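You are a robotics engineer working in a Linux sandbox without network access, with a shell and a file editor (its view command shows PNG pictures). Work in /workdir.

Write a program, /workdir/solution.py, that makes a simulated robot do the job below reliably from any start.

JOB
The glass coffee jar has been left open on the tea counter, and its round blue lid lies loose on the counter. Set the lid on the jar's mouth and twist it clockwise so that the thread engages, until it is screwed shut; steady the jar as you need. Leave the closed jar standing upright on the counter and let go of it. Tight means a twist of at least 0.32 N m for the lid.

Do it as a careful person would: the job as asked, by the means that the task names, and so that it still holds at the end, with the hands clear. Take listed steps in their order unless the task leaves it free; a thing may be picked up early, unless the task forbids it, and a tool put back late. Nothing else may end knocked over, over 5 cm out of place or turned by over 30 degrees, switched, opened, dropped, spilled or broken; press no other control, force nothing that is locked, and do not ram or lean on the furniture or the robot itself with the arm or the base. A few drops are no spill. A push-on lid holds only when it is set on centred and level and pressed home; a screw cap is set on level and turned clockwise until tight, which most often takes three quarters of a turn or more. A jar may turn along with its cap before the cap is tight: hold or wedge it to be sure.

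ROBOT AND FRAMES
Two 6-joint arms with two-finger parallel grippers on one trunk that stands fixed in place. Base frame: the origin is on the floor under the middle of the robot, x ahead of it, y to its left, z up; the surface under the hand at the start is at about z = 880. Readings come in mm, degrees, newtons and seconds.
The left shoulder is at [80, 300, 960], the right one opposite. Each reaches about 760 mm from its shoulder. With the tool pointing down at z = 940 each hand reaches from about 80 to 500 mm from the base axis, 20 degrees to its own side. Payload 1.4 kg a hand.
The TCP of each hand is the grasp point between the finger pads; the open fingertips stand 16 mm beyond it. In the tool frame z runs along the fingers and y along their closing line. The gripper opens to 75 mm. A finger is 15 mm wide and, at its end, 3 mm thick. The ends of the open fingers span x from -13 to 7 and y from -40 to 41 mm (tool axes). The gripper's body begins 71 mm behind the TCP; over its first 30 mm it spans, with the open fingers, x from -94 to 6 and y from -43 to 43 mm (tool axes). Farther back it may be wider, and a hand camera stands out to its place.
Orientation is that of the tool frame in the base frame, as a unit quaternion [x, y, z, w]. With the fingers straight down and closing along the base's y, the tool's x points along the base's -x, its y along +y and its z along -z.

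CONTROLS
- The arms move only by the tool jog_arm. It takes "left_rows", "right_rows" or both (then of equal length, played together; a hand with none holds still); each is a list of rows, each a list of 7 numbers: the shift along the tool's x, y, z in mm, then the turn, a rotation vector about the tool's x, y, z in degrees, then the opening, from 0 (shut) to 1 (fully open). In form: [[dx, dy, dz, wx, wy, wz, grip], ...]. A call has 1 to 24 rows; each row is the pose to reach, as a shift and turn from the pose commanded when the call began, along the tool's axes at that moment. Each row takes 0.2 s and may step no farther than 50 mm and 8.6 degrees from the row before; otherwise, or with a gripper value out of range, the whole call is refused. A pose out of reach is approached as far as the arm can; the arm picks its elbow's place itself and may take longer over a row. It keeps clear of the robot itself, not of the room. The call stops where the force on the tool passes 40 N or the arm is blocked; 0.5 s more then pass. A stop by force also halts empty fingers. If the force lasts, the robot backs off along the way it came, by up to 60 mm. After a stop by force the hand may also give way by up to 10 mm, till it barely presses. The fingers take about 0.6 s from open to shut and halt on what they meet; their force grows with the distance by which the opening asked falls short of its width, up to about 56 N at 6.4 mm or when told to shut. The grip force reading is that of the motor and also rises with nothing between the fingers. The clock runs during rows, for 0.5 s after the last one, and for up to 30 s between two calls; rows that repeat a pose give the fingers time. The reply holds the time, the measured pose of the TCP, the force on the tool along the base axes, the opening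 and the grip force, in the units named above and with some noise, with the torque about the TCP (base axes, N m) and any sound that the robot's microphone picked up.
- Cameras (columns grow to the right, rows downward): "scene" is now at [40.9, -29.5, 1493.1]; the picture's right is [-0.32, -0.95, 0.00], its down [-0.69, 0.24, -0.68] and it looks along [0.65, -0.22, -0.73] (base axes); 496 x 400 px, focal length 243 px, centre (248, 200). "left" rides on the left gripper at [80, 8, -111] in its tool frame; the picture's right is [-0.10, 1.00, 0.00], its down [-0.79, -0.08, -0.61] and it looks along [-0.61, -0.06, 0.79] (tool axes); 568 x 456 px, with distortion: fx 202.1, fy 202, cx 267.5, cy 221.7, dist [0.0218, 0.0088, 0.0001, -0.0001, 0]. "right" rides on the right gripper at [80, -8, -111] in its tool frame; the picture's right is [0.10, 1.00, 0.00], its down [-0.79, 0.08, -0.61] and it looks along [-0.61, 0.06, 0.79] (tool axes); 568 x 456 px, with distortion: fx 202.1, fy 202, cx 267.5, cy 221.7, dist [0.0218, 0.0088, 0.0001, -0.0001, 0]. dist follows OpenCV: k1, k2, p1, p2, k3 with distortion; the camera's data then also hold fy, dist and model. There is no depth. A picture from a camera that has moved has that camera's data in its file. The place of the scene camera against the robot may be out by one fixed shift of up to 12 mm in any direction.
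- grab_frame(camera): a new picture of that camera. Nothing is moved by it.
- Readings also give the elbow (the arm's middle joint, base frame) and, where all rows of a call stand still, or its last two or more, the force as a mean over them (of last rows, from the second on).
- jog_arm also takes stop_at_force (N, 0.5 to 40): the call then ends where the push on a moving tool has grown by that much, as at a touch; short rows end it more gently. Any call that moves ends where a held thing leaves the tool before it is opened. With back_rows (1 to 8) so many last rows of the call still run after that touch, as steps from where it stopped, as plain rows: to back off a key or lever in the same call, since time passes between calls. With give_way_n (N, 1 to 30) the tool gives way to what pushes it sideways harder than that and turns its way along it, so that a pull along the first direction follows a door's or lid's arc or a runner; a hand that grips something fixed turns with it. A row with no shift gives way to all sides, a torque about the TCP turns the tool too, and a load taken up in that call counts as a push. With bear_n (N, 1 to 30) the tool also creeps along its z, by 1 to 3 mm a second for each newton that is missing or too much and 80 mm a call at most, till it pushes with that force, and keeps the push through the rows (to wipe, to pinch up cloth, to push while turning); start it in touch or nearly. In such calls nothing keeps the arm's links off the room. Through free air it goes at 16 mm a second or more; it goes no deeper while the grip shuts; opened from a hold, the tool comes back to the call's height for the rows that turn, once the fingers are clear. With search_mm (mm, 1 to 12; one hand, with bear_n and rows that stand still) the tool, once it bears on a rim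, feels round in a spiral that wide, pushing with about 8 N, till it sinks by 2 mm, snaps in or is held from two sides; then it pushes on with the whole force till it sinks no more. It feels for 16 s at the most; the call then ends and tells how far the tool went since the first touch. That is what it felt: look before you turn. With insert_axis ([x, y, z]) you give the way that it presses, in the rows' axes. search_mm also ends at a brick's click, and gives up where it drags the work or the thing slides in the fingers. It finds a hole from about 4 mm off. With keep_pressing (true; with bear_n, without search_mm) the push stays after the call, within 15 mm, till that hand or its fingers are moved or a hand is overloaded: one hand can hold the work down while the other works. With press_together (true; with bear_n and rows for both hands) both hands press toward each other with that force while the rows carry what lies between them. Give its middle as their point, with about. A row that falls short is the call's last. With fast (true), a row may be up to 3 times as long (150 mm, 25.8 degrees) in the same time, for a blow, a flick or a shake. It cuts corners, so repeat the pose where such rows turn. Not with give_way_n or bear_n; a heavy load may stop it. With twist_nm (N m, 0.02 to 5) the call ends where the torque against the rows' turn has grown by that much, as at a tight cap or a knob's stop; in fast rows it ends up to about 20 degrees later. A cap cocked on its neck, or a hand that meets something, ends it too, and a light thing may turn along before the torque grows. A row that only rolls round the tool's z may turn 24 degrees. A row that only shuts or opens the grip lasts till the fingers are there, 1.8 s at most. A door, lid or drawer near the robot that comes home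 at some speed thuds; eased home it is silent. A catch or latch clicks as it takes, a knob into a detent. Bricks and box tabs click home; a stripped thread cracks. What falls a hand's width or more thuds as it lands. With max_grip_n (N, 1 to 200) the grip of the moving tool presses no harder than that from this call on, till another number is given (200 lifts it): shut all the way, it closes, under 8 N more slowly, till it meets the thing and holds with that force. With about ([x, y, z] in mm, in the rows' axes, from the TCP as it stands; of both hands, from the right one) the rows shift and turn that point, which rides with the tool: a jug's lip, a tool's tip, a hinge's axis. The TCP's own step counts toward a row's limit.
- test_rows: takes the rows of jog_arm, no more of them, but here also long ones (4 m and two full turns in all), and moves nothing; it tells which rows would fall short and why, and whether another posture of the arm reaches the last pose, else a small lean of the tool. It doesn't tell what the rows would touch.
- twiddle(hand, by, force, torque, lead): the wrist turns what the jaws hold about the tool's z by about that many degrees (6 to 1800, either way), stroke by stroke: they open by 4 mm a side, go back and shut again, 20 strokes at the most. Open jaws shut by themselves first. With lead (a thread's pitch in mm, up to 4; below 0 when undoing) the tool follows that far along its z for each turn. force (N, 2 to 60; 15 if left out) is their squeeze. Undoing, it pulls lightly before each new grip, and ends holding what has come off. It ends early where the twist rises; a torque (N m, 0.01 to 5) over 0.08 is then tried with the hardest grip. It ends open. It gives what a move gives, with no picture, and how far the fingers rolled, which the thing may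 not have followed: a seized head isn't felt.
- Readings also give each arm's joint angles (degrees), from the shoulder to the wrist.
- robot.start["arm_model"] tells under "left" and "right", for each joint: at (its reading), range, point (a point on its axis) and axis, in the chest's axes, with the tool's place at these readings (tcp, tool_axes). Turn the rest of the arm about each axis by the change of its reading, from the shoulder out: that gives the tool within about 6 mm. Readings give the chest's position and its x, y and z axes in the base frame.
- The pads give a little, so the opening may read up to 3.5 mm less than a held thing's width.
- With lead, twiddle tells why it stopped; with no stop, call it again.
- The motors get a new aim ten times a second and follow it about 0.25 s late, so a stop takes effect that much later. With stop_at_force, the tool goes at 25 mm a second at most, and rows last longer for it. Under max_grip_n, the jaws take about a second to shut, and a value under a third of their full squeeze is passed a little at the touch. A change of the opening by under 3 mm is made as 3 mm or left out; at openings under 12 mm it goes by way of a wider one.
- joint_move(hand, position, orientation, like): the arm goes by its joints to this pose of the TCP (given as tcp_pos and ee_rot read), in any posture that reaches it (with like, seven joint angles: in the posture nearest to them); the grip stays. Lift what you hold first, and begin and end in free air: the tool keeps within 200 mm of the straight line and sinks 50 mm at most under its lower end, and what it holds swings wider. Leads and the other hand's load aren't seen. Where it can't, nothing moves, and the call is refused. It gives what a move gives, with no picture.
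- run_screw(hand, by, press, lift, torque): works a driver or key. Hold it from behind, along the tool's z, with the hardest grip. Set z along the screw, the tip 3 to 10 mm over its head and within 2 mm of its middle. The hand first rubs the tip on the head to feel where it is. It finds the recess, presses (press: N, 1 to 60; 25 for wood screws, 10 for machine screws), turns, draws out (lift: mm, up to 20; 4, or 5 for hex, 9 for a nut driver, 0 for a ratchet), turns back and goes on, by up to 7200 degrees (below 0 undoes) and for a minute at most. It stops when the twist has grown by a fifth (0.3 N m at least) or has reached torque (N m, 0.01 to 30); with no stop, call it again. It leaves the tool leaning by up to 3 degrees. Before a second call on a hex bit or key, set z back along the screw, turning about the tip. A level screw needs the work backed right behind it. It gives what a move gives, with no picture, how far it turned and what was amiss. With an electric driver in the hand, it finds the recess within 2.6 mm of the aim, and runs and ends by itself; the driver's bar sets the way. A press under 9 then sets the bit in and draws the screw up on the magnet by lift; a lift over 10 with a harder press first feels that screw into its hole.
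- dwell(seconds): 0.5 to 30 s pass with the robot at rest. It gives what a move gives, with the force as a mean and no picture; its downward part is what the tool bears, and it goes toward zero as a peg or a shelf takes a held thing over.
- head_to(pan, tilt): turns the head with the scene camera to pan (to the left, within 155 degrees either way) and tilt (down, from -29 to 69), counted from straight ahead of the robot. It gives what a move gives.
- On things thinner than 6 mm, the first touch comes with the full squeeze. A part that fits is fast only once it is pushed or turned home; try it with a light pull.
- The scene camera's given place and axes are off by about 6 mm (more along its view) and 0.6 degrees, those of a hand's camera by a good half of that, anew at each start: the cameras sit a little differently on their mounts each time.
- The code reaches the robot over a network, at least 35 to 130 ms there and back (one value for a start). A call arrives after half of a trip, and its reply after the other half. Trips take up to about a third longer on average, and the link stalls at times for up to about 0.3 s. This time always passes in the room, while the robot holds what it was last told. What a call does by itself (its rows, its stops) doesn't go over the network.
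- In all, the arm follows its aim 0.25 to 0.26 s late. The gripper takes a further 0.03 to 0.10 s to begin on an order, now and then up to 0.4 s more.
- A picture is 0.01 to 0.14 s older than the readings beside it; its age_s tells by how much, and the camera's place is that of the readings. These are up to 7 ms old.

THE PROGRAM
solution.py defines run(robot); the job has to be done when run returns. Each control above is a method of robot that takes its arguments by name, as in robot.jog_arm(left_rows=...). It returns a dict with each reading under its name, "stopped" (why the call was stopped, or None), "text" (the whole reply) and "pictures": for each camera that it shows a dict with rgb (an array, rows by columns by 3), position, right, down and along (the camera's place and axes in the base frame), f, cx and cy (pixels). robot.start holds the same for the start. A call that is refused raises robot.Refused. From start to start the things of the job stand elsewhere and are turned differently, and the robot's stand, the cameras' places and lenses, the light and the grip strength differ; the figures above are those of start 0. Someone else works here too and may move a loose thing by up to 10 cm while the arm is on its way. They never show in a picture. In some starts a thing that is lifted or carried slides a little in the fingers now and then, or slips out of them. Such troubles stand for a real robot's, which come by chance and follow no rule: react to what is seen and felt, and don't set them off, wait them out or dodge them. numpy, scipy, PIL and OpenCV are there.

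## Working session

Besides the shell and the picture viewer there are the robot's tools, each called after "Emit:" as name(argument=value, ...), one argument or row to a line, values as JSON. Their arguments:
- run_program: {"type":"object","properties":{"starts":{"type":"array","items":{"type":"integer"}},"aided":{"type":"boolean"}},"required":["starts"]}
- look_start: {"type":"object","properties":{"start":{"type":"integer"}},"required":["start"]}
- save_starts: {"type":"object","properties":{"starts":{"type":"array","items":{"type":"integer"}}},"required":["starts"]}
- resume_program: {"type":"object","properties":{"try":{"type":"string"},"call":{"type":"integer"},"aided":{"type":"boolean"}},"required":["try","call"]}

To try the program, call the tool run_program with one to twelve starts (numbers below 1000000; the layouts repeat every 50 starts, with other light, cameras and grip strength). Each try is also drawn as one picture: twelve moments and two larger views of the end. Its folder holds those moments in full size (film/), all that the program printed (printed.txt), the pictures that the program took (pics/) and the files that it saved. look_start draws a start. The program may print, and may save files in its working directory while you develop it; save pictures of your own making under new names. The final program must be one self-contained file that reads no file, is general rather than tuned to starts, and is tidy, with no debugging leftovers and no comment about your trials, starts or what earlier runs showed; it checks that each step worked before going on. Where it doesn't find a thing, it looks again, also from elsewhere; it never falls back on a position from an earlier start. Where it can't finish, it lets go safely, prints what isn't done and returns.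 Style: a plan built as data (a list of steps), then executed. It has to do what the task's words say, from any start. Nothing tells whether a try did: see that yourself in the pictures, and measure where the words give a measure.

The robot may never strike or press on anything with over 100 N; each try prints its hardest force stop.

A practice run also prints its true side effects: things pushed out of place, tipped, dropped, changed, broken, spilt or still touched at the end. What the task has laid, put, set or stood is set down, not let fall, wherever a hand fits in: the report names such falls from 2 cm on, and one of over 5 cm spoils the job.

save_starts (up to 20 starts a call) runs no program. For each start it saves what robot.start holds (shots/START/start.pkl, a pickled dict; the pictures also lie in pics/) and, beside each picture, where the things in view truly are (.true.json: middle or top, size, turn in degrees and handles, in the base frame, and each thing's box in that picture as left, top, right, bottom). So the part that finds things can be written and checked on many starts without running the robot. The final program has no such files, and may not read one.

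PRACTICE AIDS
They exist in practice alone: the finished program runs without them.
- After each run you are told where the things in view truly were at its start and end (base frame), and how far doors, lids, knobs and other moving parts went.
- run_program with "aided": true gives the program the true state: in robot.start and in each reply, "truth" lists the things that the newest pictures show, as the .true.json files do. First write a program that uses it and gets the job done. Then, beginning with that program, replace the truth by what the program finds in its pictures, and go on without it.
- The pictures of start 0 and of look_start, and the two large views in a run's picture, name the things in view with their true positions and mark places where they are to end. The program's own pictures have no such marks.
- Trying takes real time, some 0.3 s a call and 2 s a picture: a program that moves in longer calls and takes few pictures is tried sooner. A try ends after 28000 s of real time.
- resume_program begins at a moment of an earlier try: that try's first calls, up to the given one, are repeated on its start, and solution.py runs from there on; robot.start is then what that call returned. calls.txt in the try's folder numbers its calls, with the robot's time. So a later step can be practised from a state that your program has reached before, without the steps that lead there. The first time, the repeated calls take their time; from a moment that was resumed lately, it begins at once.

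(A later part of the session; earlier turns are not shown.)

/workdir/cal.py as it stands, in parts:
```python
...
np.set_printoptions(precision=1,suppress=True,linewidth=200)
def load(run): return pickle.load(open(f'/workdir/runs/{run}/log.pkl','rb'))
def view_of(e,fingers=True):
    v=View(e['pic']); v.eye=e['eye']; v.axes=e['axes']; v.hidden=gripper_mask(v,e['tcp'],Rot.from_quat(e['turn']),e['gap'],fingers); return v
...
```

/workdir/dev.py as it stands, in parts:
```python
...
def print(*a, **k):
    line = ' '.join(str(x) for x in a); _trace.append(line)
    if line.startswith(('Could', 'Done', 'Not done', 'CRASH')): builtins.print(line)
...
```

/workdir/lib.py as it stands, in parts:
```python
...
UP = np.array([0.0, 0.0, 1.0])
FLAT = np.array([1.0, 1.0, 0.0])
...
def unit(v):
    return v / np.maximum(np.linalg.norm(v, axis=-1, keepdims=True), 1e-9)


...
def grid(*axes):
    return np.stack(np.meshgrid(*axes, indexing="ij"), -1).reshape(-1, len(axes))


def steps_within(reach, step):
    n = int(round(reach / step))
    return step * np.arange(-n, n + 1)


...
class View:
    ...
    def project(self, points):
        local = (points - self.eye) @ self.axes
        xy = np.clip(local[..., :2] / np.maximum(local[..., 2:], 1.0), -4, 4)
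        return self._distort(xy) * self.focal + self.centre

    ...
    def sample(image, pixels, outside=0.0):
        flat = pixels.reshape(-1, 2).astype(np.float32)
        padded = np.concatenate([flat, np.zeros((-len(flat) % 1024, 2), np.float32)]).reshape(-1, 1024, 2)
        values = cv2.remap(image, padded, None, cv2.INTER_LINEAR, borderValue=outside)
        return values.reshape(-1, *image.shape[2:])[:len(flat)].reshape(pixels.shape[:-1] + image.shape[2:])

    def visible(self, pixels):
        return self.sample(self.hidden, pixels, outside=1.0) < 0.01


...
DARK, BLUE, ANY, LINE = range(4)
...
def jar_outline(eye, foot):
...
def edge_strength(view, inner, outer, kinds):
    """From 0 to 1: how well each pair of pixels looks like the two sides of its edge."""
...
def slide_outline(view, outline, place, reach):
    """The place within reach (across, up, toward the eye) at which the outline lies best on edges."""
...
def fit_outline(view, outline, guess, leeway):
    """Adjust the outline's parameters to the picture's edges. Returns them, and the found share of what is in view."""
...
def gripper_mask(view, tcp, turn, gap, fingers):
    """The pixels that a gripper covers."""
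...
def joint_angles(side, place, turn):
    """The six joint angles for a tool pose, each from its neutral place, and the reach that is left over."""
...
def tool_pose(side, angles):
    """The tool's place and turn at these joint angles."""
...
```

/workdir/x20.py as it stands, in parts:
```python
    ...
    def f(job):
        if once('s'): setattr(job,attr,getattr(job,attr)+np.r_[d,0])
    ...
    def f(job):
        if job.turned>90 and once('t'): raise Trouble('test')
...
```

Emit:
run_program(
  starts=[61,62,63,64,65,66,67,68,69,70,71,72],
  aided=true,
)

```text
start 61: the program ran to its end; ended at 267 s after 177 calls; force stops 0; side effects: none; picture: runs/028_start61/film.png
truly, at the start (base frame, mm): coffee jar middle [614.0, -175.0, 961.0], turned -46.0 degrees; lid middle [643.0, 120.0, 893.0], turned 3.0 degrees; microwave door middle [554.0, -630.0, 1021.0], turned to 0.0 degrees (shut 0.0, open 100.0)
truly, at the end (base frame, mm): coffee jar middle [626.0, -175.0, 961.0], turned -43.0 degrees; lid middle [626.0, -175.0, 1034.0], turned 64.0 degrees; microwave door middle [554.0, -630.0, 1021.0], turned to 0.0 degrees (shut 0.0, open 100.0)
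truly, parts that move: microwave door turns from 0 (shut) to 100 (open) degrees: 0 at the start, 0 to 0 on the way, 0 at the end; tea counter drawer 1 slides from 0 (shut) to 391 (open) mm: 0 at the start, 0 to 0 on the way, 0 at the end; kettle switch turns from 0 (shut) to 14 (open) degrees: 0 at the start, 0 to 0 on the way, 0 at the end; tea counter drawer 2 slides from 0 (shut) to 391 (open) mm: -0 at the start, -0 to -0 on the way, -0 at the end; kettle lid turns from 0 (shut) to 82 (open) degrees: -0 at the start, -0 to -0 on the way, -0 at the end
Could not pick up the lid: it is not where it was seen before.
Done: the lid is screwed tight and the jar stands on the counter.

start 62: the program ran to its end; ended at 216 s after 143 calls; force stops 0; side effects: none; picture: runs/028_start62/film.png
truly, at the start (base frame, mm): coffee jar middle [563.0, 37.0, 961.0], turned -65.0 degrees; lid middle [581.0, 135.0, 893.0], turned 3.0 degrees; microwave door middle [491.0, -615.0, 1021.0], turned to 0.0 degrees (shut 0.0, open 100.0); tea counter drawer 1 middle [687.0, -39.0, 710.0], slid to 0.0 (shut 0.0, open 391.0); kettle switch middle [688.0, 624.0, 918.0], turned to 0.0 degrees (shut 0.0, open 14.0)
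truly, at the end (base frame, mm): coffee jar middle [544.0, 53.0, 961.0], turned -64.0 degrees; microwave door middle [491.0, -615.0, 1021.0], turned to 0.0 degrees (shut 0.0, open 100.0); lid middle [544.0, 53.0, 1034.0], turned 46.0 degrees
truly, parts that move: microwave door turns from 0 (shut) to 100 (open) degrees: 0 at the start, 0 to 0 on the way, 0 at the end; tea counter drawer 1 slides from 0 (shut) to 391 (open) mm: 0 at the start, 0 to 0 on the way, 0 at the end; kettle switch turns from 0 (shut) to 14 (open) degrees: 0 at the start, 0 to 0 on the way, 0 at the end; tea counter drawer 2 slides from 0 (shut) to 391 (open) mm: -0 at the start, -0 to -0 on the way, -0 at the end
Done: the lid is screwed tight and the jar stands on the counter.

start 63: the program ran to its end; ended at 189 s after 130 calls; force stops 0; side effects: none; picture: runs/028_start63/film.png
truly, at the start (base frame, mm): coffee jar middle [541.0, -28.0, 961.0], turned 104.0 degrees; lid middle [550.0, 109.0, 893.0], turned 3.0 degrees; microwave door middle [459.0, -641.0, 1021.0], turned to 0.0 degrees (shut 0.0, open 100.0); tea counter drawer 1 middle [655.0, -65.0, 710.0], slid to 0.0 (shut 0.0, open 391.0); kettle switch middle [657.0, 599.0, 918.0], turned to 0.0 degrees (shut 0.0, open 14.0)
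truly, at the end (base frame, mm): coffee jar middle [506.0, -13.0, 961.0], turned 103.0 degrees; microwave door middle [459.0, -641.0, 1021.0], turned to 0.0 degrees (shut 0.0, open 100.0); lid middle [506.0, -13.0, 1034.0], turned 80.0 degrees; kettle switch middle [657.0, 599.0, 918.0], turned to 0.0 degrees (shut 0.0, open 14.0); microwave turntable middle [625.0, -640.0, 928.0], turned to 0.0 degrees (shut 0.0, open 90.0)
truly, parts that move: microwave door turns from 0 (shut) to 100 (open) degrees: 0 at the start, 0 to 0 on the way, 0 at the end; tea counter drawer 1 slides from 0 (shut) to 391 (open) mm: 0 at the start, 0 to 0 on the way, 0 at the end; kettle switch turns from 0 (shut) to 14 (open) degrees: 0 at the start, 0 to 0 on the way, 0 at the end; microwave turntable turns from 0 (shut) to 90 (open) degrees: 0 at the start, 0 to 0 on the way, 0 at the end; tea counter drawer 2 slides from 0 (shut) to 391 (open) mm: -0 at the start, -0 to -0 on the way, -0 at the end
Done: the lid is screwed tight and the jar stands on the counter.

start 64: the program ran to its end; ended at 207 s after 142 calls; force stops 0; side effects: none; picture: runs/028_start64/film.png
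truly, at the start (base frame, mm): coffee jar middle [606.0, -12.0, 961.0], turned -167.0 degrees; lid middle [633.0, 144.0, 893.0], turned 2.0 degrees; microwave door middle [534.0, -605.0, 1021.0], turned to 0.0 degrees (shut 0.0, open 100.0); microwave turntable middle [699.0, -607.0, 928.0], turned to 0.0 degrees (shut 0.0, open 90.0)
truly, at the end (base frame, mm): coffee jar middle [588.0, 135.0, 961.0], turned -157.0 degrees; lid middle [588.0, 135.0, 1034.0], turned 96.0 degrees; microwave door middle [534.0, -605.0, 1021.0], turned to 0.0 degrees (shut 0.0, open 100.0)
truly, parts that move: microwave door turns from 0 (shut) to 100 (open) degrees: 0 at the start, 0 to 0 on the way, 0 at the end; microwave turntable turns from 0 (shut) to 90 (open) degrees: 0 at the start, 0 to 0 on the way, 0 at the end; tea counter drawer 1 slides from 0 (shut) to 391 (open) mm: 0 at the start, 0 to 0 on the way, 0 at the end; tea counter drawer 2 slides from 0 (shut) to 391 (open) mm: -0 at the start, -0 to -0 on the way, -0 at the end; kettle switch turns from 0 (shut) to 14 (open) degrees: 0 at the start, 0 to 0 on the way, 0 at the end
Could not take the jar by its neck: it is not where it was seen before.
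Done: the lid is screwed tight and the jar stands on the counter.

start 65: the program ran to its end; ended at 228 s after 156 calls; force stops 0; side effects: none; picture: runs/028_start65/film.png
truly, at the start (base frame, mm): coffee jar middle [544.0, -80.0, 961.0], turned 62.0 degrees; lid middle [558.0, 103.0, 893.0], turned 1.0 degrees; microwave door middle [437.0, -643.0, 1021.0], turned to 0.0 degrees (shut 0.0, open 100.0); tea counter drawer 1 middle [656.0, -76.0, 710.0], slid to 0.0 (shut 0.0, open 391.0); kettle switch middle [684.0, 587.0, 918.0], turned to 0.0 degrees (shut 0.0, open 14.0); mug middle [845.0, 283.0, 927.0], turned -86.0 degrees
truly, at the end (base frame, mm): coffee jar middle [517.0, 23.0, 961.0], turned 74.0 degrees; microwave door middle [437.0, -643.0, 1021.0], turned to 0.0 degrees (shut 0.0, open 100.0); lid middle [517.0, 23.0, 1034.0], turned 85.0 degrees; microwave turntable middle [603.0, -649.0, 928.0], turned to 0.0 degrees (shut 0.0, open 90.0)
truly, parts that move: microwave door turns from 0 (shut) to 100 (open) degrees: 0 at the start, 0 to 0 on the way, 0 at the end; tea counter drawer 1 slides from 0 (shut) to 391 (open) mm: 0 at the start, 0 to 0 on the way, 0 at the end; kettle switch turns from 0 (shut) to 14 (open) degrees: 0 at the start, 0 to 0 on the way, 0 at the end; microwave turntable turns from 0 (shut) to 90 (open) degrees: 0 at the start, 0 to 0 on the way, 0 at the end; tea counter drawer 2 slides from 0 (shut) to 391 (open) mm: -0 at the start, -0 to -0 on the way, -0 at the end
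Could not screw the lid tight: test.
Done: the lid is screwed tight and the jar stands on the counter.

start 66: the program ran to its end; ended at 303 s after 204 calls; force stops 0; side effects: none; picture: runs/028_start66/film.png
truly, at the start (base frame, mm): coffee jar middle [504.0, -66.0, 961.0], turned -161.0 degrees; lid middle [576.0, 55.0, 893.0], turned 0.0 degrees; tea counter drawer 1 middle [673.0, -125.0, 710.0], slid to 0.0 (shut 0.0, open 391.0); kettle switch middle [706.0, 538.0, 918.0], turned to 0.0 degrees (shut 0.0, open 14.0); microwave door middle [449.0, -690.0, 1021.0], turned to 0.0 degrees (shut 0.0, open 100.0)
truly, at the end (base frame, mm): coffee jar middle [529.0, 103.0, 961.0], turned -148.0 degrees; lid middle [529.0, 103.0, 1034.0], turned 99.0 degrees; microwave door middle [449.0, -690.0, 1021.0], turned to 0.0 degrees (shut 0.0, open 100.0)
truly, parts that move: tea counter drawer 1 slides from 0 (shut) to 391 (open) mm: 0 at the start, 0 to 0 on the way, 0 at the end; kettle switch turns from 0 (shut) to 14 (open) degrees: 0 at the start, 0 to 0 on the way, 0 at the end; microwave door turns from 0 (shut) to 100 (open) degrees: 0 at the start, 0 to 0 on the way, 0 at the end; tea counter drawer 2 slides from 0 (shut) to 391 (open) mm: -0 at the start, -0 to -0 on the way, -0 at the end; kettle lid turns from 0 (shut) to 82 (open) degrees: -0 at the start, -0 to -0 on the way, -0 at the end
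Could not set the lid on the jar's mouth: test drop.
Could not lift the loose lid off the jar: the left hand does not get to where it was sent.
Done: the lid is screwed tight and the jar stands on the counter.

start 67: the program ran to its end; ended at 242 s after 157 calls; force stops 0; side effects: none; picture: runs/028_start67/film.png
truly, at the start (base frame, mm): coffee jar middle [574.0, -222.0, 961.0], turned -68.0 degrees; lid middle [618.0, 84.0, 893.0], turned 4.0 degrees; microwave door middle [538.0, -667.0, 1021.0], turned to 0.0 degrees (shut 0.0, open 100.0); kettle switch middle [717.0, 575.0, 918.0], turned to 0.0 degrees (shut 0.0, open 14.0); tea counter drawer 1 middle [726.0, -89.0, 710.0], slid to 0.0 (shut 0.0, open 391.0)
truly, at the end (base frame, mm): coffee jar middle [600.0, -222.0, 961.0], turned -69.0 degrees; lid middle [600.0, -222.0, 1034.0], turned 63.0 degrees; microwave door middle [538.0, -667.0, 1021.0], turned to 0.0 degrees (shut 0.0, open 100.0)
truly, parts that move: microwave door turns from 0 (shut) to 100 (open) degrees: 0 at the start, 0 to 0 on the way, 0 at the end; kettle switch turns from 0 (shut) to 14 (open) degrees: 0 at the start, 0 to 0 on the way, 0 at the end; tea counter drawer 1 slides from 0 (shut) to 391 (open) mm: 0 at the start, 0 to 0 on the way, 0 at the end; tea counter drawer 2 slides from 0 (shut) to 391 (open) mm: -0 at the start, -0 to -0 on the way, -0 at the end; kettle lid turns from 0 (shut) to 82 (open) degrees: -0 at the start, -0 to -0 on the way, -0 at the end
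Done: the lid is screwed tight and the jar stands on the counter.

start 68: the program ran to its end; ended at 225 s after 149 calls; force stops 0; side effects: none; picture: runs/028_start68/film.png
truly, at the start (base frame, mm): coffee jar middle [538.0, -126.0, 961.0], turned 134.0 degrees; lid middle [582.0, 51.0, 893.0], turned 1.0 degrees; tea counter drawer 1 middle [679.0, -129.0, 710.0], slid to 0.0 (shut 0.0, open 391.0); kettle switch middle [711.0, 534.0, 918.0], turned to 0.0 degrees (shut 0.0, open 14.0); microwave door middle [456.0, -694.0, 1021.0], turned to 0.0 degrees (shut 0.0, open 100.0)
truly, at the end (base frame, mm): coffee jar middle [544.0, -86.0, 961.0], turned 137.0 degrees; lid middle [544.0, -86.0, 1034.0], turned 77.0 degrees; microwave door middle [456.0, -694.0, 1021.0], turned to 0.0 degrees (shut 0.0, open 100.0)
truly, parts that move: tea counter drawer 1 slides from 0 (shut) to 391 (open) mm: 0 at the start, 0 to 0 on the way, 0 at the end; kettle switch turns from 0 (shut) to 14 (open) degrees: 0 at the start, 0 to 0 on the way, 0 at the end; microwave door turns from 0 (shut) to 100 (open) degrees: 0 at the start, 0 to 0 on the way, 0 at the end; tea counter drawer 2 slides from 0 (shut) to 391 (open) mm: -0 at the start, -0 to -0 on the way, -0 at the end
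Could not put the jar back where it stood: stopped in row 20 (right hand): the held thing left the tool; the commanded pose is now the measured one.
Done: the lid is screwed tight and the jar stands on the counter.

start 69: the program ran to its end; ended at 263 s after 169 calls; force stops 0; side effects: none; picture: runs/028_start69/film.png
truly, at the start (base frame, mm): coffee jar middle [573.0, -142.0, 961.0], turned 150.0 degrees; lid middle [597.0, 126.0, 893.0], turned 5.0 degrees; microwave door middle [527.0, -626.0, 1021.0], turned to 0.0 degrees (shut 0.0, open 100.0); kettle switch middle [691.0, 618.0, 918.0], turned to 0.0 degrees (shut 0.0, open 14.0); tea counter drawer 1 middle [707.0, -45.0, 710.0], slid to 0.0 (shut 0.0, open 391.0)
truly, at the end (base frame, mm): coffee jar middle [581.0, -140.0, 961.0], turned 149.0 degrees; lid middle [581.0, -140.0, 1034.0], turned 73.0 degrees; microwave door middle [527.0, -626.0, 1021.0], turned to 0.0 degrees (shut 0.0, open 100.0)
truly, parts that move: microwave door turns from 0 (shut) to 100 (open) degrees: 0 at the start, 0 to 0 on the way, 0 at the end; kettle switch turns from 0 (shut) to 14 (open) degrees: 0 at the start, 0 to 0 on the way, 0 at the end; tea counter drawer 1 slides from 0 (shut) to 391 (open) mm: 0 at the start, 0 to 0 on the way, 0 at the end; tea counter drawer 2 slides from 0 (shut) to 391 (open) mm: -0 at the start, -0 to -0 on the way, -0 at the end
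Could not hold the jar by its waist: it is not where it was seen before.
Done: the lid is screwed tight and the jar stands on the counter.

start 70: the program ran to its end; ended at 330 s after 224 calls; force stops 0; side effects: none; picture: runs/028_start70/film.png
truly, at the start (base frame, mm): coffee jar middle [576.0, 17.0, 961.0], turned -33.0 degrees; lid middle [597.0, 151.0, 893.0], turned 7.0 degrees; microwave door middle [553.0, -603.0, 1021.0], turned to 0.0 degrees (shut 0.0, open 100.0); microwave turntable middle [718.0, -592.0, 928.0], turned to 0.0 degrees (shut 0.0, open 90.0); kettle switch middle [674.0, 646.0, 918.0], turned to 0.0 degrees (shut 0.0, open 14.0)
truly, at the end (base frame, mm): coffee jar middle [561.0, 120.0, 961.0], turned -10.0 degrees; lid middle [561.0, 120.0, 1034.0], turned 79.0 degrees; microwave door middle [553.0, -603.0, 1021.0], turned to 0.0 degrees (shut 0.0, open 100.0)
truly, parts that move: microwave door turns from 0 (shut) to 100 (open) degrees: 0 at the start, 0 to 0 on the way, 0 at the end; microwave turntable turns from 0 (shut) to 90 (open) degrees: 0 at the start, 0 to 0 on the way, 0 at the end; kettle switch turns from 0 (shut) to 14 (open) degrees: 0 at the start, 0 to 0 on the way, 0 at the end; tea counter drawer 1 slides from 0 (shut) to 391 (open) mm: 0 at the start, 0 to 0 on the way, 0 at the end; tea counter drawer 2 slides from 0 (shut) to 391 (open) mm: -0 at the start, -0 to -0 on the way, -0 at the end
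Could not move the jar away from the lid: stopped in row 2 (right hand): the held thing left the tool; the commanded pose is now the measured one.
Could not set the lid on the jar's mouth: test drop.
Could not move the jar away from the lid: stopped in row 7 (right hand): the held thing left the tool; the commanded pose is now the measured one.
Done: the lid is screwed tight and the jar stands on the counter.

start 71: the program ran to its end; ended at 613 s after 424 calls; force stops 0; side effects: none; picture: runs/028_start71/film.png
truly, at the start (base frame, mm): coffee jar middle [573.0, -95.0, 961.0], turned -157.0 degrees; lid middle [648.0, 9.0, 893.0], turned -6.0 degrees; tea counter drawer 1 middle [723.0, -180.0, 710.0], slid to 0.0 (shut 0.0, open 391.0); microwave door middle [434.0, -715.0, 1021.0], turned to 0.0 degrees (shut 0.0, open 100.0)
truly, at the end (base frame, mm): coffee jar middle [577.0, -200.0, 961.0], turned -149.0 degrees; microwave door middle [434.0, -715.0, 1021.0], turned to 0.0 degrees (shut 0.0, open 100.0)
truly, parts that move: tea counter drawer 1 slides from 0 (shut) to 391 (open) mm: 0 at the start, 0 to 0 on the way, 0 at the end; microwave door turns from 0 (shut) to 100 (open) degrees: 0 at the start, 0 to 0 on the way, 0 at the end; tea counter drawer 2 slides from 0 (shut) to 391 (open) mm: -0 at the start, -0 to -0 on the way, -0 at the end; kettle switch turns from 0 (shut) to 14 (open) degrees: 0 at the start, 0 to 0 on the way, 0 at the end; kettle lid turns from 0 (shut) to 82 (open) degrees: -0 at the start, -0 to -0 on the way, -0 at the end
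Could not move the jar away from the lid: stopped in row 5 (right hand): the held thing left the tool; the commanded pose is now the measured one.
Could not stand the jar between the hands: stopped in row 14 (right hand): the held thing left the tool; the commanded pose is now the measured one.
Could not set the lid on the jar's mouth: it is not where it was seen before.
Could not set the lid on the jar's mouth: it is not where it was seen before.
Could not set the lid on the jar's mouth: it is not where it was seen before.
Could not set the lid on the jar's mouth: it is not where it was seen before.
Could not screw the lid tight: the left hand has no proper hold, at an opening of 0.0 mm.
Could not pick up the lid: it is out of reach.
Could not pick up the lid: it is out of reach.
Could not pick up the lid: it is out of reach.
Not done: could not pick up the lid; the lid is on the thread but not tight.

start 72: the program ran to its end; ended at 210 s after 139 calls; force stops 0; side effects: none; picture: runs/028_start72/film.png
truly, at the start (base frame, mm): coffee jar middle [499.0, -17.0, 961.0], turned 43.0 degrees; lid middle [571.0, 95.0, 893.0], turned -2.0 degrees; microwave door middle [408.0, -642.0, 1021.0], turned to 0.0 degrees (shut 0.0, open 100.0); tea counter drawer 1 middle [659.0, -89.0, 710.0], slid to 0.0 (shut 0.0, open 391.0); kettle switch middle [725.0, 572.0, 918.0], turned to 0.0 degrees (shut 0.0, open 14.0)
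truly, at the end (base frame, mm): coffee jar middle [524.0, 66.0, 961.0], turned 49.0 degrees; microwave door middle [408.0, -642.0, 1021.0], turned to 0.0 degrees (shut 0.0, open 100.0); lid middle [524.0, 66.0, 1034.0], turned 86.0 degrees; microwave turntable middle [573.0, -658.0, 928.0], turned to 0.0 degrees (shut 0.0, open 90.0)
truly, parts that move: microwave door turns from 0 (shut) to 100 (open) degrees: 0 at the start, 0 to 0 on the way, 0 at the end; tea counter drawer 1 slides from 0 (shut) to 391 (open) mm: 0 at the start, 0 to 0 on the way, 0 at the end; kettle switch turns from 0 (shut) to 14 (open) degrees: 0 at the start, 0 to 0 on the way, 0 at the end; microwave turntable turns from 0 (shut) to 90 (open) degrees: 0 at the start, 0 to 0 on the way, 0 at the end; tea counter drawer 2 slides from 0 (shut) to 391 (open) mm: -0 at the start, -0 to -0 on the way, -0 at the end
Could not take the jar by its neck: it is not where it was seen before.
Done: the lid is screwed tight and the jar stands on the counter.
```

```bash
cd /workdir && python3 summ.py 028 | grep -v "Could"
```

```text
028_start61 OK t265 waist 73.2 pushed 2 looks 3 hooks 1 gapend 72.6 Tmax 0.55 seatz 1041 turned 272 (max 273) tilt 1 q tnJ 0.46 tlL 0.06 twJ 0.57 slL 0.90 slJ 0.56 tnJ 0.42
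028_start62 OK t214 waist 74.2 pushed 1 looks 3 hooks 1 gapend 73.9 Tmax 0.53 seatz 1040 turned 313 (max 313) tilt 1 q tnJ 0.60 tlL 0.78 twJ 0.47 slL 0.62 slJ 0.44
028_start63 OK t187 waist 73.1 pushed 0 looks 2 hooks 1 gapend 73.1 Tmax 0.51 seatz 1038 turned 268 (max 268) tilt 1 q tnJ 0.68 tlL 1.00 twJ 0.50 slL 0.94 slJ 0.52
028_start64 OK t205 waist 73.9 pushed 1 looks 4 hooks 1 gapend 73.8 Tmax 0.49 seatz 1037 turned 264 (max 264) tilt 2 q tnJ 0.07 tlL 0.98 twJ 0.54 slL 0.98 slJ 0.47
028_start65 OK t226 waist 74.5 pushed 4 looks 4 hooks 1 gapend 74.2 Tmax 0.57 seatz 1037 turned 268 (max 268) tilt 1 q tnJ 0.65 tlL 1.00 twJ 0.39 slL 0.98 slJ 0.49 tcL 1.00
028_start66 OK t301 waist 73.4 pushed 3 looks 7 hooks 1 gapend 73.4 Tmax 0.58 seatz 1037 turned 265 (max 265) tilt 1 q tnJ 0.56 tlL 1.00 twJ 0.53 slL 0.94 slJ 0.43
028_start67 OK t240 waist 73.8 pushed 5 looks 3 hooks 1 gapend 73.5 Tmax 0.47 seatz 1043 turned 274 (max 274) tilt 1 q tnJ 0.59 tlL 0.95 twJ 0.55 slL 0.88 slJ 0.46 tnJ 0.37
028_start68 OK t223 waist 73.4 pushed 1 looks 2 hooks 1 gapend 73.4 Tmax 0.51 seatz 1037 turned 267 (max 268) tilt 0 q tnJ 0.63 tlL 1.00 twJ 0.51 slL 0.96 slJ 0.51 tnJ 0.60
028_start69 OK t261 waist 73.6 pushed 1 looks 3 hooks 1 gapend 73.3 Tmax 0.52 seatz 1037 turned 264 (max 264) tilt 0 q tnJ 0.63 tlL 1.00 twJ 0.11 slL 0.96 slJ 0.51 tnJ 0.58
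028_start70 OK t328 waist 73.6 pushed 1 looks 3 hooks 1 gapend 72.7 Tmax 0.50 seatz 1039 turned 270 (max 270) tilt 1 q tnJ 0.53 tlL 1.00 twJ 0.51 slL 1.00 slJ 0.60
          TEXT ['heard: thud']
028_start71 FAIL t613 waist 74.2 pushed 1 looks 26 hooks 2 gapend 74.2 Tmax 0.06 seatz 1056 turned 13 (max 36) tilt 0 q tnJ 0.49 tlL 0.96 rlL 0.92 twJ 0.54 slL 0.60 slJ 0.11
          TEXT ['heard: thud']
       Not done: could not pick up the lid; the lid is on the thread but not tight.
028_start72 OK t208 waist 73.7 pushed 1 looks 3 hooks 1 gapend 73.5 Tmax 0.56 seatz 1037 turned 267 (max 268) tilt 0 q tnJ 0.20 tlL 0.98 twJ 0.56 slL 0.98 slJ 0.41
```

```bash
cd /workdir; awk '/STEP seat_lid/{f=1} f' runs/028_start71/trace.txt | grep "STEP seat\|left 141\|Could\| p2.0\|STEP screw" | sed 's/ off .*\] jar/ jar/' | cut -c1-150 | head -50; python3 - <<'E'
import pickle
G=pickle.load(open('/workdir/runs/028_start71/log.pkl','rb'))
print([i for i,e in enumerate(G) if e['step']=='seat_lid'], [e['offsets'].round(1) for e in G if e['step']=='seat_lid'][:3])
E
```

```text
STEP seat_lid
   fit 19 left 141 [603.9  58.9 908.8] q 0.22 jar [614, 59, 961] y-135 t0 lid [570, 76, 1082] y2 t3
   fit 20 left 141 [617.9  54.8 905. ] q 0.14 jar [614, 59, 961] y-135 t0 lid [602, 61, 1098] y2 t3
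Could not set the lid on the jar's mouth: it is not where it was seen before.
STEP seat_lid
   fit 26 left 141 [597.4  61.7 906.5] q 0.17 jar [610, 57, 961] y-133 t0 lid [566, 75, 1081] y2 t2
   fit 27 left 141 [610.7  57.1 907.3] q 0.12 jar [610, 57, 961] y-133 t0 lid [594, 61, 1097] y2 t3
Could not set the lid on the jar's mouth: it is not where it was seen before.
STEP seat_lid
   fit 33 left 141 [608.8  54.2 907.4] q 0.24 jar [609, 57, 961] y-131 t0 lid [566, 76, 1081] y2 t3
   fit 34 left 141 [621.7  51.5 902.5] q 0.24 jar [609, 57, 961] y-131 t0 lid [606, 56, 1098] y2 t4
   fit 35 left 141 [621.   54.9 903.5] q 0.17 jar [609, 57, 961] y-131 t0 lid [619, 51, 1095] y2 t2
   fit 36 left 141 [627.   54.8 911.5] q 0.16 jar [609, 57, 961] y-131 t0 lid [616, 54, 1087] y2 t3
   fit 37 left 141 [621.7  61.6 923.2] q 0.19 jar [609, 57, 961] y-131 t0 lid [624, 52, 1099] y2 t3
   fit 38 left 141 [620.3  64.  934.8] q 0.11 jar [609, 57, 961] y-131 t0 lid [620, 61, 1110] y3 t2
Could not set the lid on the jar's mouth: it is not where it was seen before.
STEP seat_lid
   fit 44 left 141 [611.2  57.5 880.7] q 0.54 jar [609, 57, 962] y-130 t0 lid [566, 75, 1086] y2 t0
   fit 45 left 141 [614.   58.  879.8] q 0.34 jar [609, 57, 961] y-130 t0 lid [608, 56, 1074] y2 t4
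   fit 46 left 141 [611.6  59.5 885.4] q 0.33 jar [609, 57, 961] y-130 t0 lid [611, 57, 1060] y2 t3
   fit 47 left 141 [615.3  57.9 880. ] q 0.38 jar [609, 57, 961] y-130 t0 lid [608, 59, 1079] y2 t2
   fit 48 left 141 [613.2  56.8 880. ] q 0.40 jar [609, 57, 961] y-130 t0 lid [612, 58, 1072] y2 t1
   fit 49 left 141 [619.7  53.8 887.5] q 0.20 jar [609, 57, 961] y-130 t0 lid [610, 57, 1062] y2 t3
   mv 286 l 1 c p2.0 [ 617.4   54.9 1062.4] h-24 err [ 0.5 -0.2  2.4] 0.3 Mz -0.03 -0.09 g 63.7 74.2 jar [610, 57, 961] y-130 t0 lid [618, 54, 1056] y
   fit 50 left 141 [621.9  54.1 898.2] q 0.23 jar [610, 57, 961] y-130 t0 lid [617, 54, 1072] y2 t3
   fit 51 left 141 [629.2  51.2 902.2] q 0.19 jar [610, 57, 961] y-130 t0 lid [619, 54, 1090] y2 t2
   fit 52 left 141 [635.4  46.4 897.4] q 0.21 jar [610, 57, 961] y-130 t0 lid [626, 51, 1090] y2 t2
   fit 53 left 141 [637.   43.8 910.7] q 0.13 jar [610, 57, 961] y-130 t0 lid [633, 48, 1085] y2 t2
Could not set the lid on the jar's mouth: it is not where it was seen before.
STEP seat_lid
   fit 59 left 141 [613.1  57.6 906.8] q 0.43 jar [609, 57, 961] y-128 t0 lid [564, 75, 1081] y2 t1
   fit 60 left 141 [621.9  53.2 902.9] q 0.19 jar [609, 57, 961] y-128 t0 lid [609, 58, 1098] y3 t0
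   fit 61 left 141 [634.   45.3 896.6] q 0.24 jar [609, 57, 961] y-128 t0 lid [619, 54, 1092] y3 t1
   fit 62 left 141 [635.7  43.3 909.1] q 0.33 jar [609, 57, 961] y-128 t0 lid [633, 47, 1084] y2 t2
   fit 63 left 141 [633.6  44.1 915.4] q 0.35 jar [609, 57, 961] y-128 t0 lid [635, 45, 1090] y2 t2
   fit 64 left 141 [639.5  39.5 904.3] q 0.15 jar [609, 57, 961] y-128 t0 lid [627, 47, 1107] y2 t1
   mv 353 l 3 c p2.0 [ 634.7   42.  1064.1] h-25 err [ -4.3   0.1 -11.9] 2.5 Mz 0.02 0.0 g 63.4 74.2 jar [609, 57, 962] y-128 t0 lid [632, 42, 1056] y
STEP screw_lid
Could not screw the lid tight: the left hand has no proper hold, at an opening of 0.0 mm.
Could not pick up the lid: it is out of reach.
Could not pick up the lid: it is out of reach.
Could not pick up the lid: it is out of reach.
[19, 20, 26, 27, 33, 34, 35, 36, 37, 38, 44, 45, 46, 47, 48, 49, 50, 51, 52, 53, 59, 60, 61, 62, 63, 64] [array([ 0. ,  0. ,  0. , -0.3, -0.3, -4.5]), array([ 0. ,  0. ,  0. , -0.3, -0.2, -4.6]), array([ 0. ,  0. ,  0. , -0.3, -0.3, -4.6])]
```

```bash
cd /workdir && cat > crop.py <<'E'
import sys,pickle,cv2,numpy as np
# crop.py out scale run:idx ...  (zoom on the last fit, hand pictures flipped; mask outlined)
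out,sc=sys.argv[1],float(sys.argv[2]); ims=[]
for a in sys.argv[3:]:
    run,i=a.split(':'); e=pickle.load(open(f'runs/{run}/log.pkl','rb'))[int(i)]
    im=np.ascontiguousarray(e['pic']['rgb'][...,::-1]); im=(255*(im/255.)**.7).astype(np.uint8); H,W=im.shape[:2]
    im=cv2.resize(im,None,fx=sc,fy=sc,interpolation=cv2.INTER_CUBIC); f=e['fits'][-1]
    if 'hidden' in f:
        m=cv2.resize(np.unpackbits(f['hidden'])[:H*W].reshape(H,W),im.shape[1::-1],interpolation=cv2.INTER_NEAREST)
        cv2.drawContours(im,cv2.findContours(m,cv2.RETR_LIST,cv2.CHAIN_APPROX_NONE)[0],-1,(0,200,255),1)
    for g in e['fits']:
        for p,o,w in zip(g['px'],g['o'],g['w']): cv2.circle(im,(int((p[0]+.5)*sc),int((p[1]+.5)*sc)),1,(0,255,0) if w>.4 and abs(o)<1.2 else (0,0,255),-1)
    c=np.median(f['px'],0); x0=int(np.clip(c[0]-80,0,W-160)*sc); y0=int(np.clip(f['px'][:,1].max()-170,0,H-215)*sc)
    im=im[y0:y0+int(215*sc),x0:x0+int(160*sc)][::-1,::-1].copy(); cv2.putText(im,a,(3,14),0,.45,(0,255,255),1); ims.append(im)
cv2.imwrite(out,np.hstack(ims))
E
python3 crop.py my/b.png 2.6 028_start71:19 028_start71:44 028_start71:46 027_start55:$(python3 -c "
import pickle;G=pickle.load(open('runs/027_start55/log.pkl','rb'));print([i for i,e in enumerate(G) if e['step']=='seat_lid'][-1])")
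```

```text
(no output)
```

View /workdir/my/b.png

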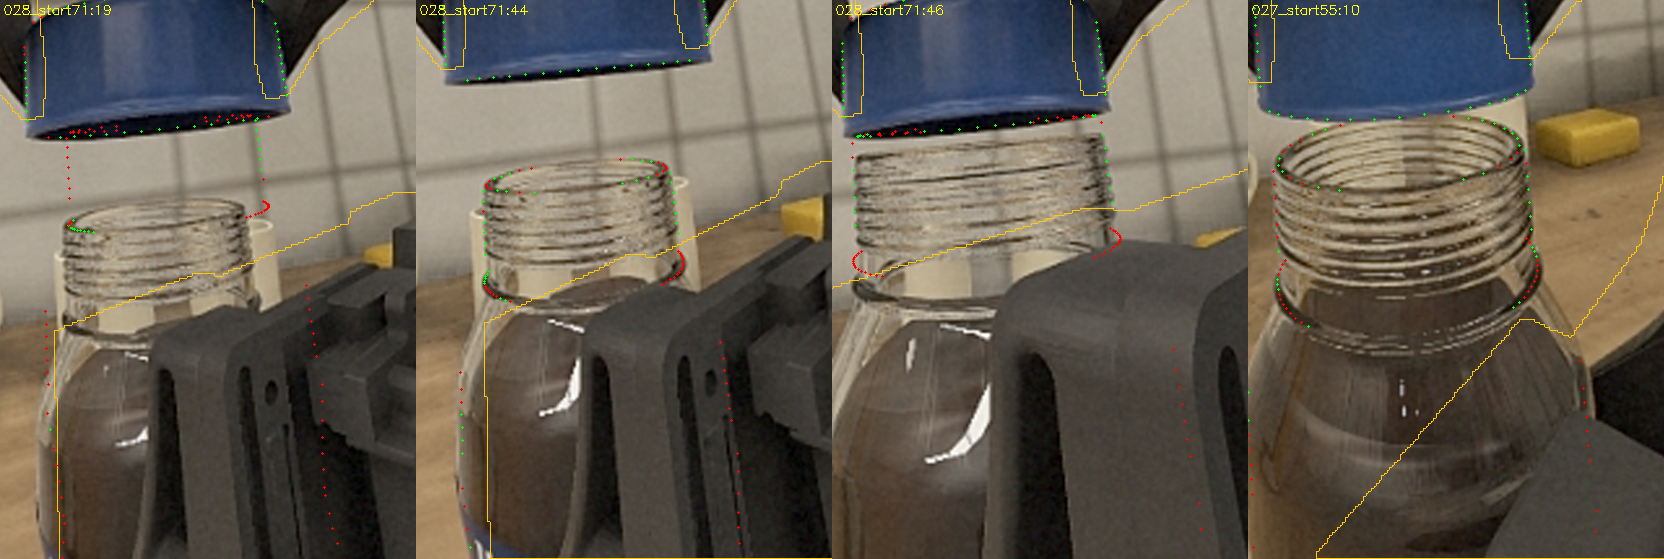

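```bash
cd /workdir && cat > t33.py <<'E'
from cal import *
import glob
S=[]
for d in sorted(glob.glob('runs/02[0-9]*')+glob.glob('runs/03*')):
    try: M=pickle.load(open(d+'/moves.pkl','rb')); G=load(d[5:])
    except Exception: continue
    prev=None
    for i,e in enumerate(G):
        if e['step']=='take_waist' and e['fits']: waist=e['fits'][-1]['values']
        if e['step'] in('take_lid','retake_lid') and e['fits']: lidz=e['fits'][-1]['values'][2]
        if e['step']=='seat_lid' and len(e['fits'])==2:
            L,J=e['truth']['lid'],e['truth']['coffee jar']; lf=e['fits'][0]['values'][:3]
            ref=lf+(np.array(J['centre'])*FLAT+880*UP)-(np.array(L['centre'])-13*UP)
            m=[m for m in M if m['side']=='right' and m['call']<e['call']][-1]; rd=[m for m in M if m['call']<e['call']][-1]['rd']
            q=joint_angles('right',np.array(rd['right_tcp_pos']),Rot.from_quat(rd['right_ee_rot']))[0]; p,t=tool_pose('right',q+m['offsets']); p=p+m.get('shift',0)
            z=Rot.from_quat(e['turn']).apply(UP)
            S.append(dict(e={k:v for k,v in e.items() if k!='fits'},name=f'{d[5:]}:{i}',first=prev!='seat_lid',ref=ref,lid=e['fits'][0]['values'],old=e['fits'][1]['values'],waist=waist,lidz=lidz,new='shift' in m,
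                 right=(p-waist,t,rd['right_finger_gap']),lean=np.degrees(np.arccos(-z[2]))))
        prev=e['step']
pickle.dump(S,open('my/hover.pkl','wb')); print(len(S),'flat',sum(s['lean']>57 for s in S),sorted({(s['name'].split(':')[0],round(s['lean'])) for s in S if s['first'] and s['lean']>55}))
D=np.array([np.r_[s['ref']-s['waist'],s['ref'][2]-880,s['ref'][2]-s['lidz']] for s in S if s['new'] and s['first']]); print(len(D),'ref-waist,z-880,z-lidz',D.mean(0),D.std(0),D.min(0),D.max(0))
E
python3 t33.py
```

```text
319 flat 42 [('024_start21', 62), ('024_start33', 60), ('025_start34', 60), ('025_start37', 62), ('027_start51', 56), ('028_start71', 63), ('028_start71', 64)]
34 ref-waist,z-880,z-lidz [ 3.5 -0.7 -1.3 -0.   0.8] [3.6 1.6 1.8 0.9 1.1] [-4.1 -3.5 -6.  -1.8 -1. ] [11.4  4.4  1.9  1.7  4.2]
```

```bash
cd /workdir && cat > t34.py <<'E'
from cal import *
import sys
S=pickle.load(open('my/hover.pkl','rb')); rng=np.random.default_rng(1)
def scores(view,outline,place,shifts,step,pen=0.4):
    points, outward, kinds = outline(place)
    moved, margin = points + shifts[:, None], (1.2 + 0.5 * step) * outward
    strength = edge_strength(view, view.project(moved - margin), view.project(moved + margin), kinds)
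    beyond = view.project(moved + 6 * outward)
    strength -= pen * view.sample(view.solid, beyond) * view.visible(beyond) * (kinds != LINE)
    return strength.mean(1)
def fit(v,g,lee,pen=.4,step=1.0):
    o=lambda at: jar_outline(v.eye,at)
    sh=grid(steps_within(14,step),steps_within(14,step),[0.])
    p=g+sh[scores(v,o,g,sh,step,pen).argmax()]
    return fit_outline(v,o,p,np.array(lee))
R={}
for s in S:
    e=s['e']; v=view_of(e); own=v.hidden.copy(); g=s['ref']+rng.normal(0,[4,2.5,1.0])
    p,t,gap=s['right']; p=p+s['ref']-[3,0,0]
    a=unit(Rot.from_quat(e['turn']).apply(UP)*FLAT); B=np.array([a,np.cross(UP,a),UP])
    R.setdefault('old',[]).append(np.r_[B@(s['old']-s['ref']),0])
    for mk,m in (('none',own),('body',np.maximum(own,gripper_mask(v,p,t,gap,False))),('full',np.maximum(own,gripper_mask(v,p,t,gap,True)))):
        v.hidden=m
        for pen in (0,.4):
            f,q=fit(v,g,[3,3,1.],pen); R.setdefault((mk,pen),[]).append(np.r_[B@(f-s['ref']),q])
flat=np.array([s['lean']>57 for s in S]); first=np.array([s['first'] for s in S])
np.set_printoptions(precision=2)
for k,r in R.items():
    r=np.array(r)
    for nm,sel in(('first',first),('near',~first&~flat),('flat',~first&flat)):
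        x=r[sel]; print(str(k).ljust(14),nm.ljust(5),len(x),'med',np.median(x[:,:3],0),'sd',x[:,:3].std(0),'max',np.abs(x[:,:3]).max(0),'qmin %.2f'%x[:,3].min())
pickle.dump(R,open('my/hovres.pkl','wb'))
E
time python3 t34.py
```

```text
old            first 76 med [0.6  0.33 0.28] sd [7.17 1.35 6.57] max [51.89  8.24 28.5 ] qmin 0.00
old            near  210 med [-0.34  0.23  0.64] sd [3.53 0.86 1.83] max [46.64  9.26 24.12] qmin 0.00
old            flat  33 med [5.57 0.99 7.19] sd [ 9.93  2.15 15.3 ] max [32.75  8.58 55.04] qmin 0.00
('none', 0)    first 76 med [ 1.28  0.39 -0.08] sd [2.19 0.71 0.69] max [10.55  2.76  2.4 ] qmin 0.23
('none', 0)    near  210 med [0.08 0.23 0.36] sd [1.86 0.64 0.69] max [10.76  2.36  2.82] qmin 0.21
('none', 0)    flat  33 med [0.03 0.37 0.07] sd [2.73 0.9  0.8 ] max [11.13  3.07  1.61] qmin 0.21
('none', 0.4)  first 76 med [ 1.22  0.39 -0.08] sd [2.19 0.7  0.69] max [10.55  2.76  2.4 ] qmin 0.23
('none', 0.4)  near  210 med [0.08 0.23 0.36] sd [1.76 0.64 0.7 ] max [9.86 2.36 2.82] qmin 0.21
('none', 0.4)  flat  33 med [-0.12  0.43  0.07] sd [2.74 0.9  0.79] max [11.13  3.07  1.58] qmin 0.21
('body', 0)    first 76 med [1.04 0.37 0.04] sd [1.98 0.6  0.61] max [8.76 2.23 1.65] qmin 0.23
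('body', 0)    near  210 med [0.14 0.32 0.33] sd [1.94 0.63 0.71] max [10.76  2.44  2.82] qmin 0.25
('body', 0)    flat  33 med [-0.2   0.57  0.02] sd [2.67 0.87 0.74] max [11.13  3.07  1.59] qmin 0.21
('body', 0.4)  first 76 med [1.04 0.37 0.04] sd [1.97 0.59 0.61] max [8.76 2.23 1.65] qmin 0.23
('body', 0.4)  near  210 med [0.13 0.3  0.31] sd [1.87 0.64 0.71] max [9.86 2.44 2.82] qmin 0.25
('body', 0.4)  flat  33 med [-0.2   0.57  0.02] sd [2.67 0.87 0.74] max [11.13  3.07  1.59] qmin 0.21
('full', 0)    first 76 med [1.15 0.37 0.02] sd [2.12 0.64 0.65] max [10.16  2.43  1.64] qmin 0.28
('full', 0)    near  210 med [0.18 0.3  0.31] sd [1.88 0.61 0.67] max [10.55  2.32  2.8 ] qmin 0.24
('full', 0)    flat  33 med [-0.35  0.57  0.02] sd [2.89 0.92 0.75] max [11.13  3.07  1.62] qmin 0.21
('full', 0.4)  first 76 med [1.15 0.37 0.02] sd [2.12 0.64 0.65] max [10.16  2.43  1.64] qmin 0.28
('full', 0.4)  near  210 med [0.16 0.32 0.31] sd [1.92 0.6  0.69] max [10.55  2.32  2.8 ] qmin 0.24
('full', 0.4)  flat  33 med [-0.35  0.57  0.02] sd [2.89 0.92 0.75] max [11.13  3.07  1.62] qmin 0.21
real	1m14.074s
user	1m7.746s
sys	0m13.178s
```

```bash
cd /workdir && python3 - <<'E'
from cal import *
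S=pickle.load(open('my/hover.pkl','rb')); R=pickle.load(open('my/hovres.pkl','rb'))
for s,r,o in zip(S,R['none',.4],R['old']):
    if abs(r[0])>4.5 or abs(r[1])>1.9:
        e=s['e']; t=Rot.from_quat(e['turn']); a=unit(t.apply(UP)*FLAT); B=np.array([a,np.cross(UP,a),UP])
        print(s['name'],'F' if s['first'] else ' ','lean %.0f'%s['lean'],r[:3],'q%.2f'%r[3],'old',o[:3],'held',B@(s['lid'][:3]-e['tcp']),s['lid'][3:],'true tilt',e['truth']['lid']['tilt'])
E
```

```text
021_start13:7 F lean 51 [ 5.   0.6 -0.3] q0.37 old [2.1 0.5 1.3] held [  0.5   0.1 -19.7] [-3.8 -0.6] true tilt 5
021_start7:7 F lean 52 [ 8.8  1.2 -1.1] q0.23 old [0.2 0.3 2.9] held [ -0.9  -0.1 -21.6] [0.8 0.1] true tilt 4
021_start7:8   lean 52 [ 6.4 -2.4 -0.7] q0.26 old [-0.7 -0.   3. ] held [ -0.6  -0.2 -21.7] [ 0.8 -0.1] true tilt 5
021_start9:7 F lean 52 [ 4.5  1.9 -1.2] q0.40 old [-16.2  -1.1   7.5] held [  0.2  -0.1 -18.2] [-0.1 -0.1] true tilt 0
022_start18:7 F lean 52 [10.5  2.8 -2.4] q0.35 old [-0.3  0.3  1.8] held [  0.8  -0.1 -18.9] [ 0.4 -0.4] true tilt 0
022_start21:27   lean 51 [ 5.4  1.3 -1.5] q0.27 old [ 3.8  1.1 -0.7] held [ -1.8  -0.2 -19. ] [-1.4  0.1] true tilt 0
022_start27:12   lean 51 [ 6.5  2.2 -1.9] q0.32 old [-0.4  0.6  0.8] held [  1.4  -0.  -18.3] [-0.5  0.4] true tilt 1
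025_start19:7 F lean 52 [ 4.8 -0.  -0.3] q0.42 old [-51.9  -8.2  22.7] held [  0.1   0.  -21.1] [ 0.4 -0.6] true tilt 4
025_start36:7 F lean 52 [-5.5 -1.5  1.5] q0.35 old [ 2.4  0.2 -0.5] held [  1.9   0.1 -17.5] [ 0.2 -0.1] true tilt 0
026_start31:49 F lean 51 [ 2.3  2.2 -0.4] q0.47 old [1.2 2.1 0.1] held [  4.1  -0.7 -16.4] [ 3.1 -0. ] true tilt 4
026_start31:54   lean 55 [-4.6  1.4 -0.6] q0.35 old [-2.9  1.5 -1.4] held [  6.6  -1.2 -16.3] [3.5 0.6] true tilt 1
028_start62:10   lean 50 [ 9.9  1.7 -0.1] q0.25 old [1.1 0.  4.9] held [  0.4  -0.1 -24.9] [ 2.9 -0.2] true tilt 4
028_start62:11   lean 55 [ 5.4 -1.8 -0.6] q0.30 old [-1.1  0.2  4.2] held [  3.1   0.1 -23.8] [ 1.2 -0.3] true tilt 9
028_start71:64   lean 63 [11.1 -3.1  1.1] q0.27 old [32.8 -2.2 23.8] held [  1.4  -0.1 -18.8] [-2.  -0.7] true tilt 1
```

```bash
cd /workdir && python3 - <<'E'
s=open('t34.py').read()
a=s.index('def fit(v'); b=s.index('flat=np.array')
new='''def fit(v,g,lee,zs,step,prior,reach=12):
    o=lambda at: jar_outline(v.eye,at)
    sh=grid(steps_within(reach,step),steps_within(reach,step),zs)
    p=g+sh[(scores(v,o,g,sh,step)-prior*((sh/[5,5,1.5])**2).sum(1)).argmax()]
    return fit_outline(v,o,p,np.array(lee))
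def fit2(v,g,reach,lee):
    o=lambda at: jar_outline(v.eye,at)
    return fit_outline(v,o,slide_outline(v,o,g,reach),np.array(lee,float))
R={}
for s in S:
    e=s['e']; v=view_of(e); g=s['ref']+rng.normal(0,[4,2.5,1.0])
    if s['new']: g[2]=880
    a=unit(Rot.from_quat(e['turn']).apply(UP)*FLAT); B=np.array([a,np.cross(UP,a),UP])
    for k,(f,q) in dict(z3=fit(v,g,[3,3,2.],[-1.5,0,1.5],1.,0),z5p=fit(v,g,[3,3,2.],steps_within(3,1.),1.,.004),z5P=fit(v,g,[2,2,1.],steps_within(3,1.),1.,.01),
                        sl=fit2(v,g,(10,5,10),(10,10,10)),sl2=fit2(v,g,(10,5,5),(3,3,2))).items():
        R.setdefault(k,[]).append(np.r_[B@(f-s['ref']),q])
'''
open('t35.py','w').write(s[:a]+new+s[b:])
E
time python3 t35.py
```

```text
z3             first 76 med [1.02 0.38 0.05] sd [1.22 0.57 0.81] max [4.51 2.2  2.01] qmin 0.36
z3             near  210 med [-0.22  0.25  0.55] sd [1.16 0.54 0.72] max [4.64 1.88 4.81] qmin 0.24
z3             flat  33 med [ 0.24  0.53 -0.23] sd [2.36 0.77 1.  ] max [10.23  2.72  3.26] qmin 0.23
z5p            first 76 med [1.04 0.36 0.05] sd [1.14 0.56 0.86] max [4.06 2.04 2.44] qmin 0.34
z5p            near  210 med [-0.17  0.25  0.53] sd [1.14 0.55 0.71] max [4.07 1.98 4.38] qmin 0.23
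z5p            flat  33 med [-0.31  0.66  0.1 ] sd [2.4  0.77 0.96] max [10.26  2.75  3.24] qmin 0.24
z5P            first 76 med [ 1.41  0.38 -0.1 ] sd [1.06 0.57 0.7 ] max [3.39 2.09 2.06] qmin 0.35
z5P            near  210 med [0.06 0.25 0.37] sd [1.18 0.55 0.69] max [4.11 2.04 3.98] qmin 0.25
z5P            flat  33 med [-0.31  0.51  0.13] sd [1.37 0.63 0.76] max [3.12 1.36 1.92] qmin 0.26
sl             first 76 med [0.62 0.33 0.26] sd [2.42 0.65 1.2 ] max [14.54  2.31  4.6 ] qmin 0.32
sl             near  210 med [-0.4   0.22  0.65] sd [2.4  0.66 1.18] max [17.92  3.16  7.65] qmin 0.27
sl             flat  33 med [0.26 0.48 0.14] sd [3.21 0.98 1.79] max [13.81  3.71  6.57] qmin 0.21
sl2            first 76 med [0.91 0.36 0.13] sd [1.53 0.59 0.96] max [6.99 2.22 2.76] qmin 0.32
sl2            near  210 med [-0.21  0.22  0.5 ] sd [2.14 0.64 1.08] max [17.14  3.3   7.21] qmin 0.23
sl2            flat  33 med [0.49 0.47 0.02] sd [3.09 0.99 1.35] max [13.6   3.7   5.23] qmin 0.28
real	2m6.727s
user	2m2.588s
sys	0m13.472s
```

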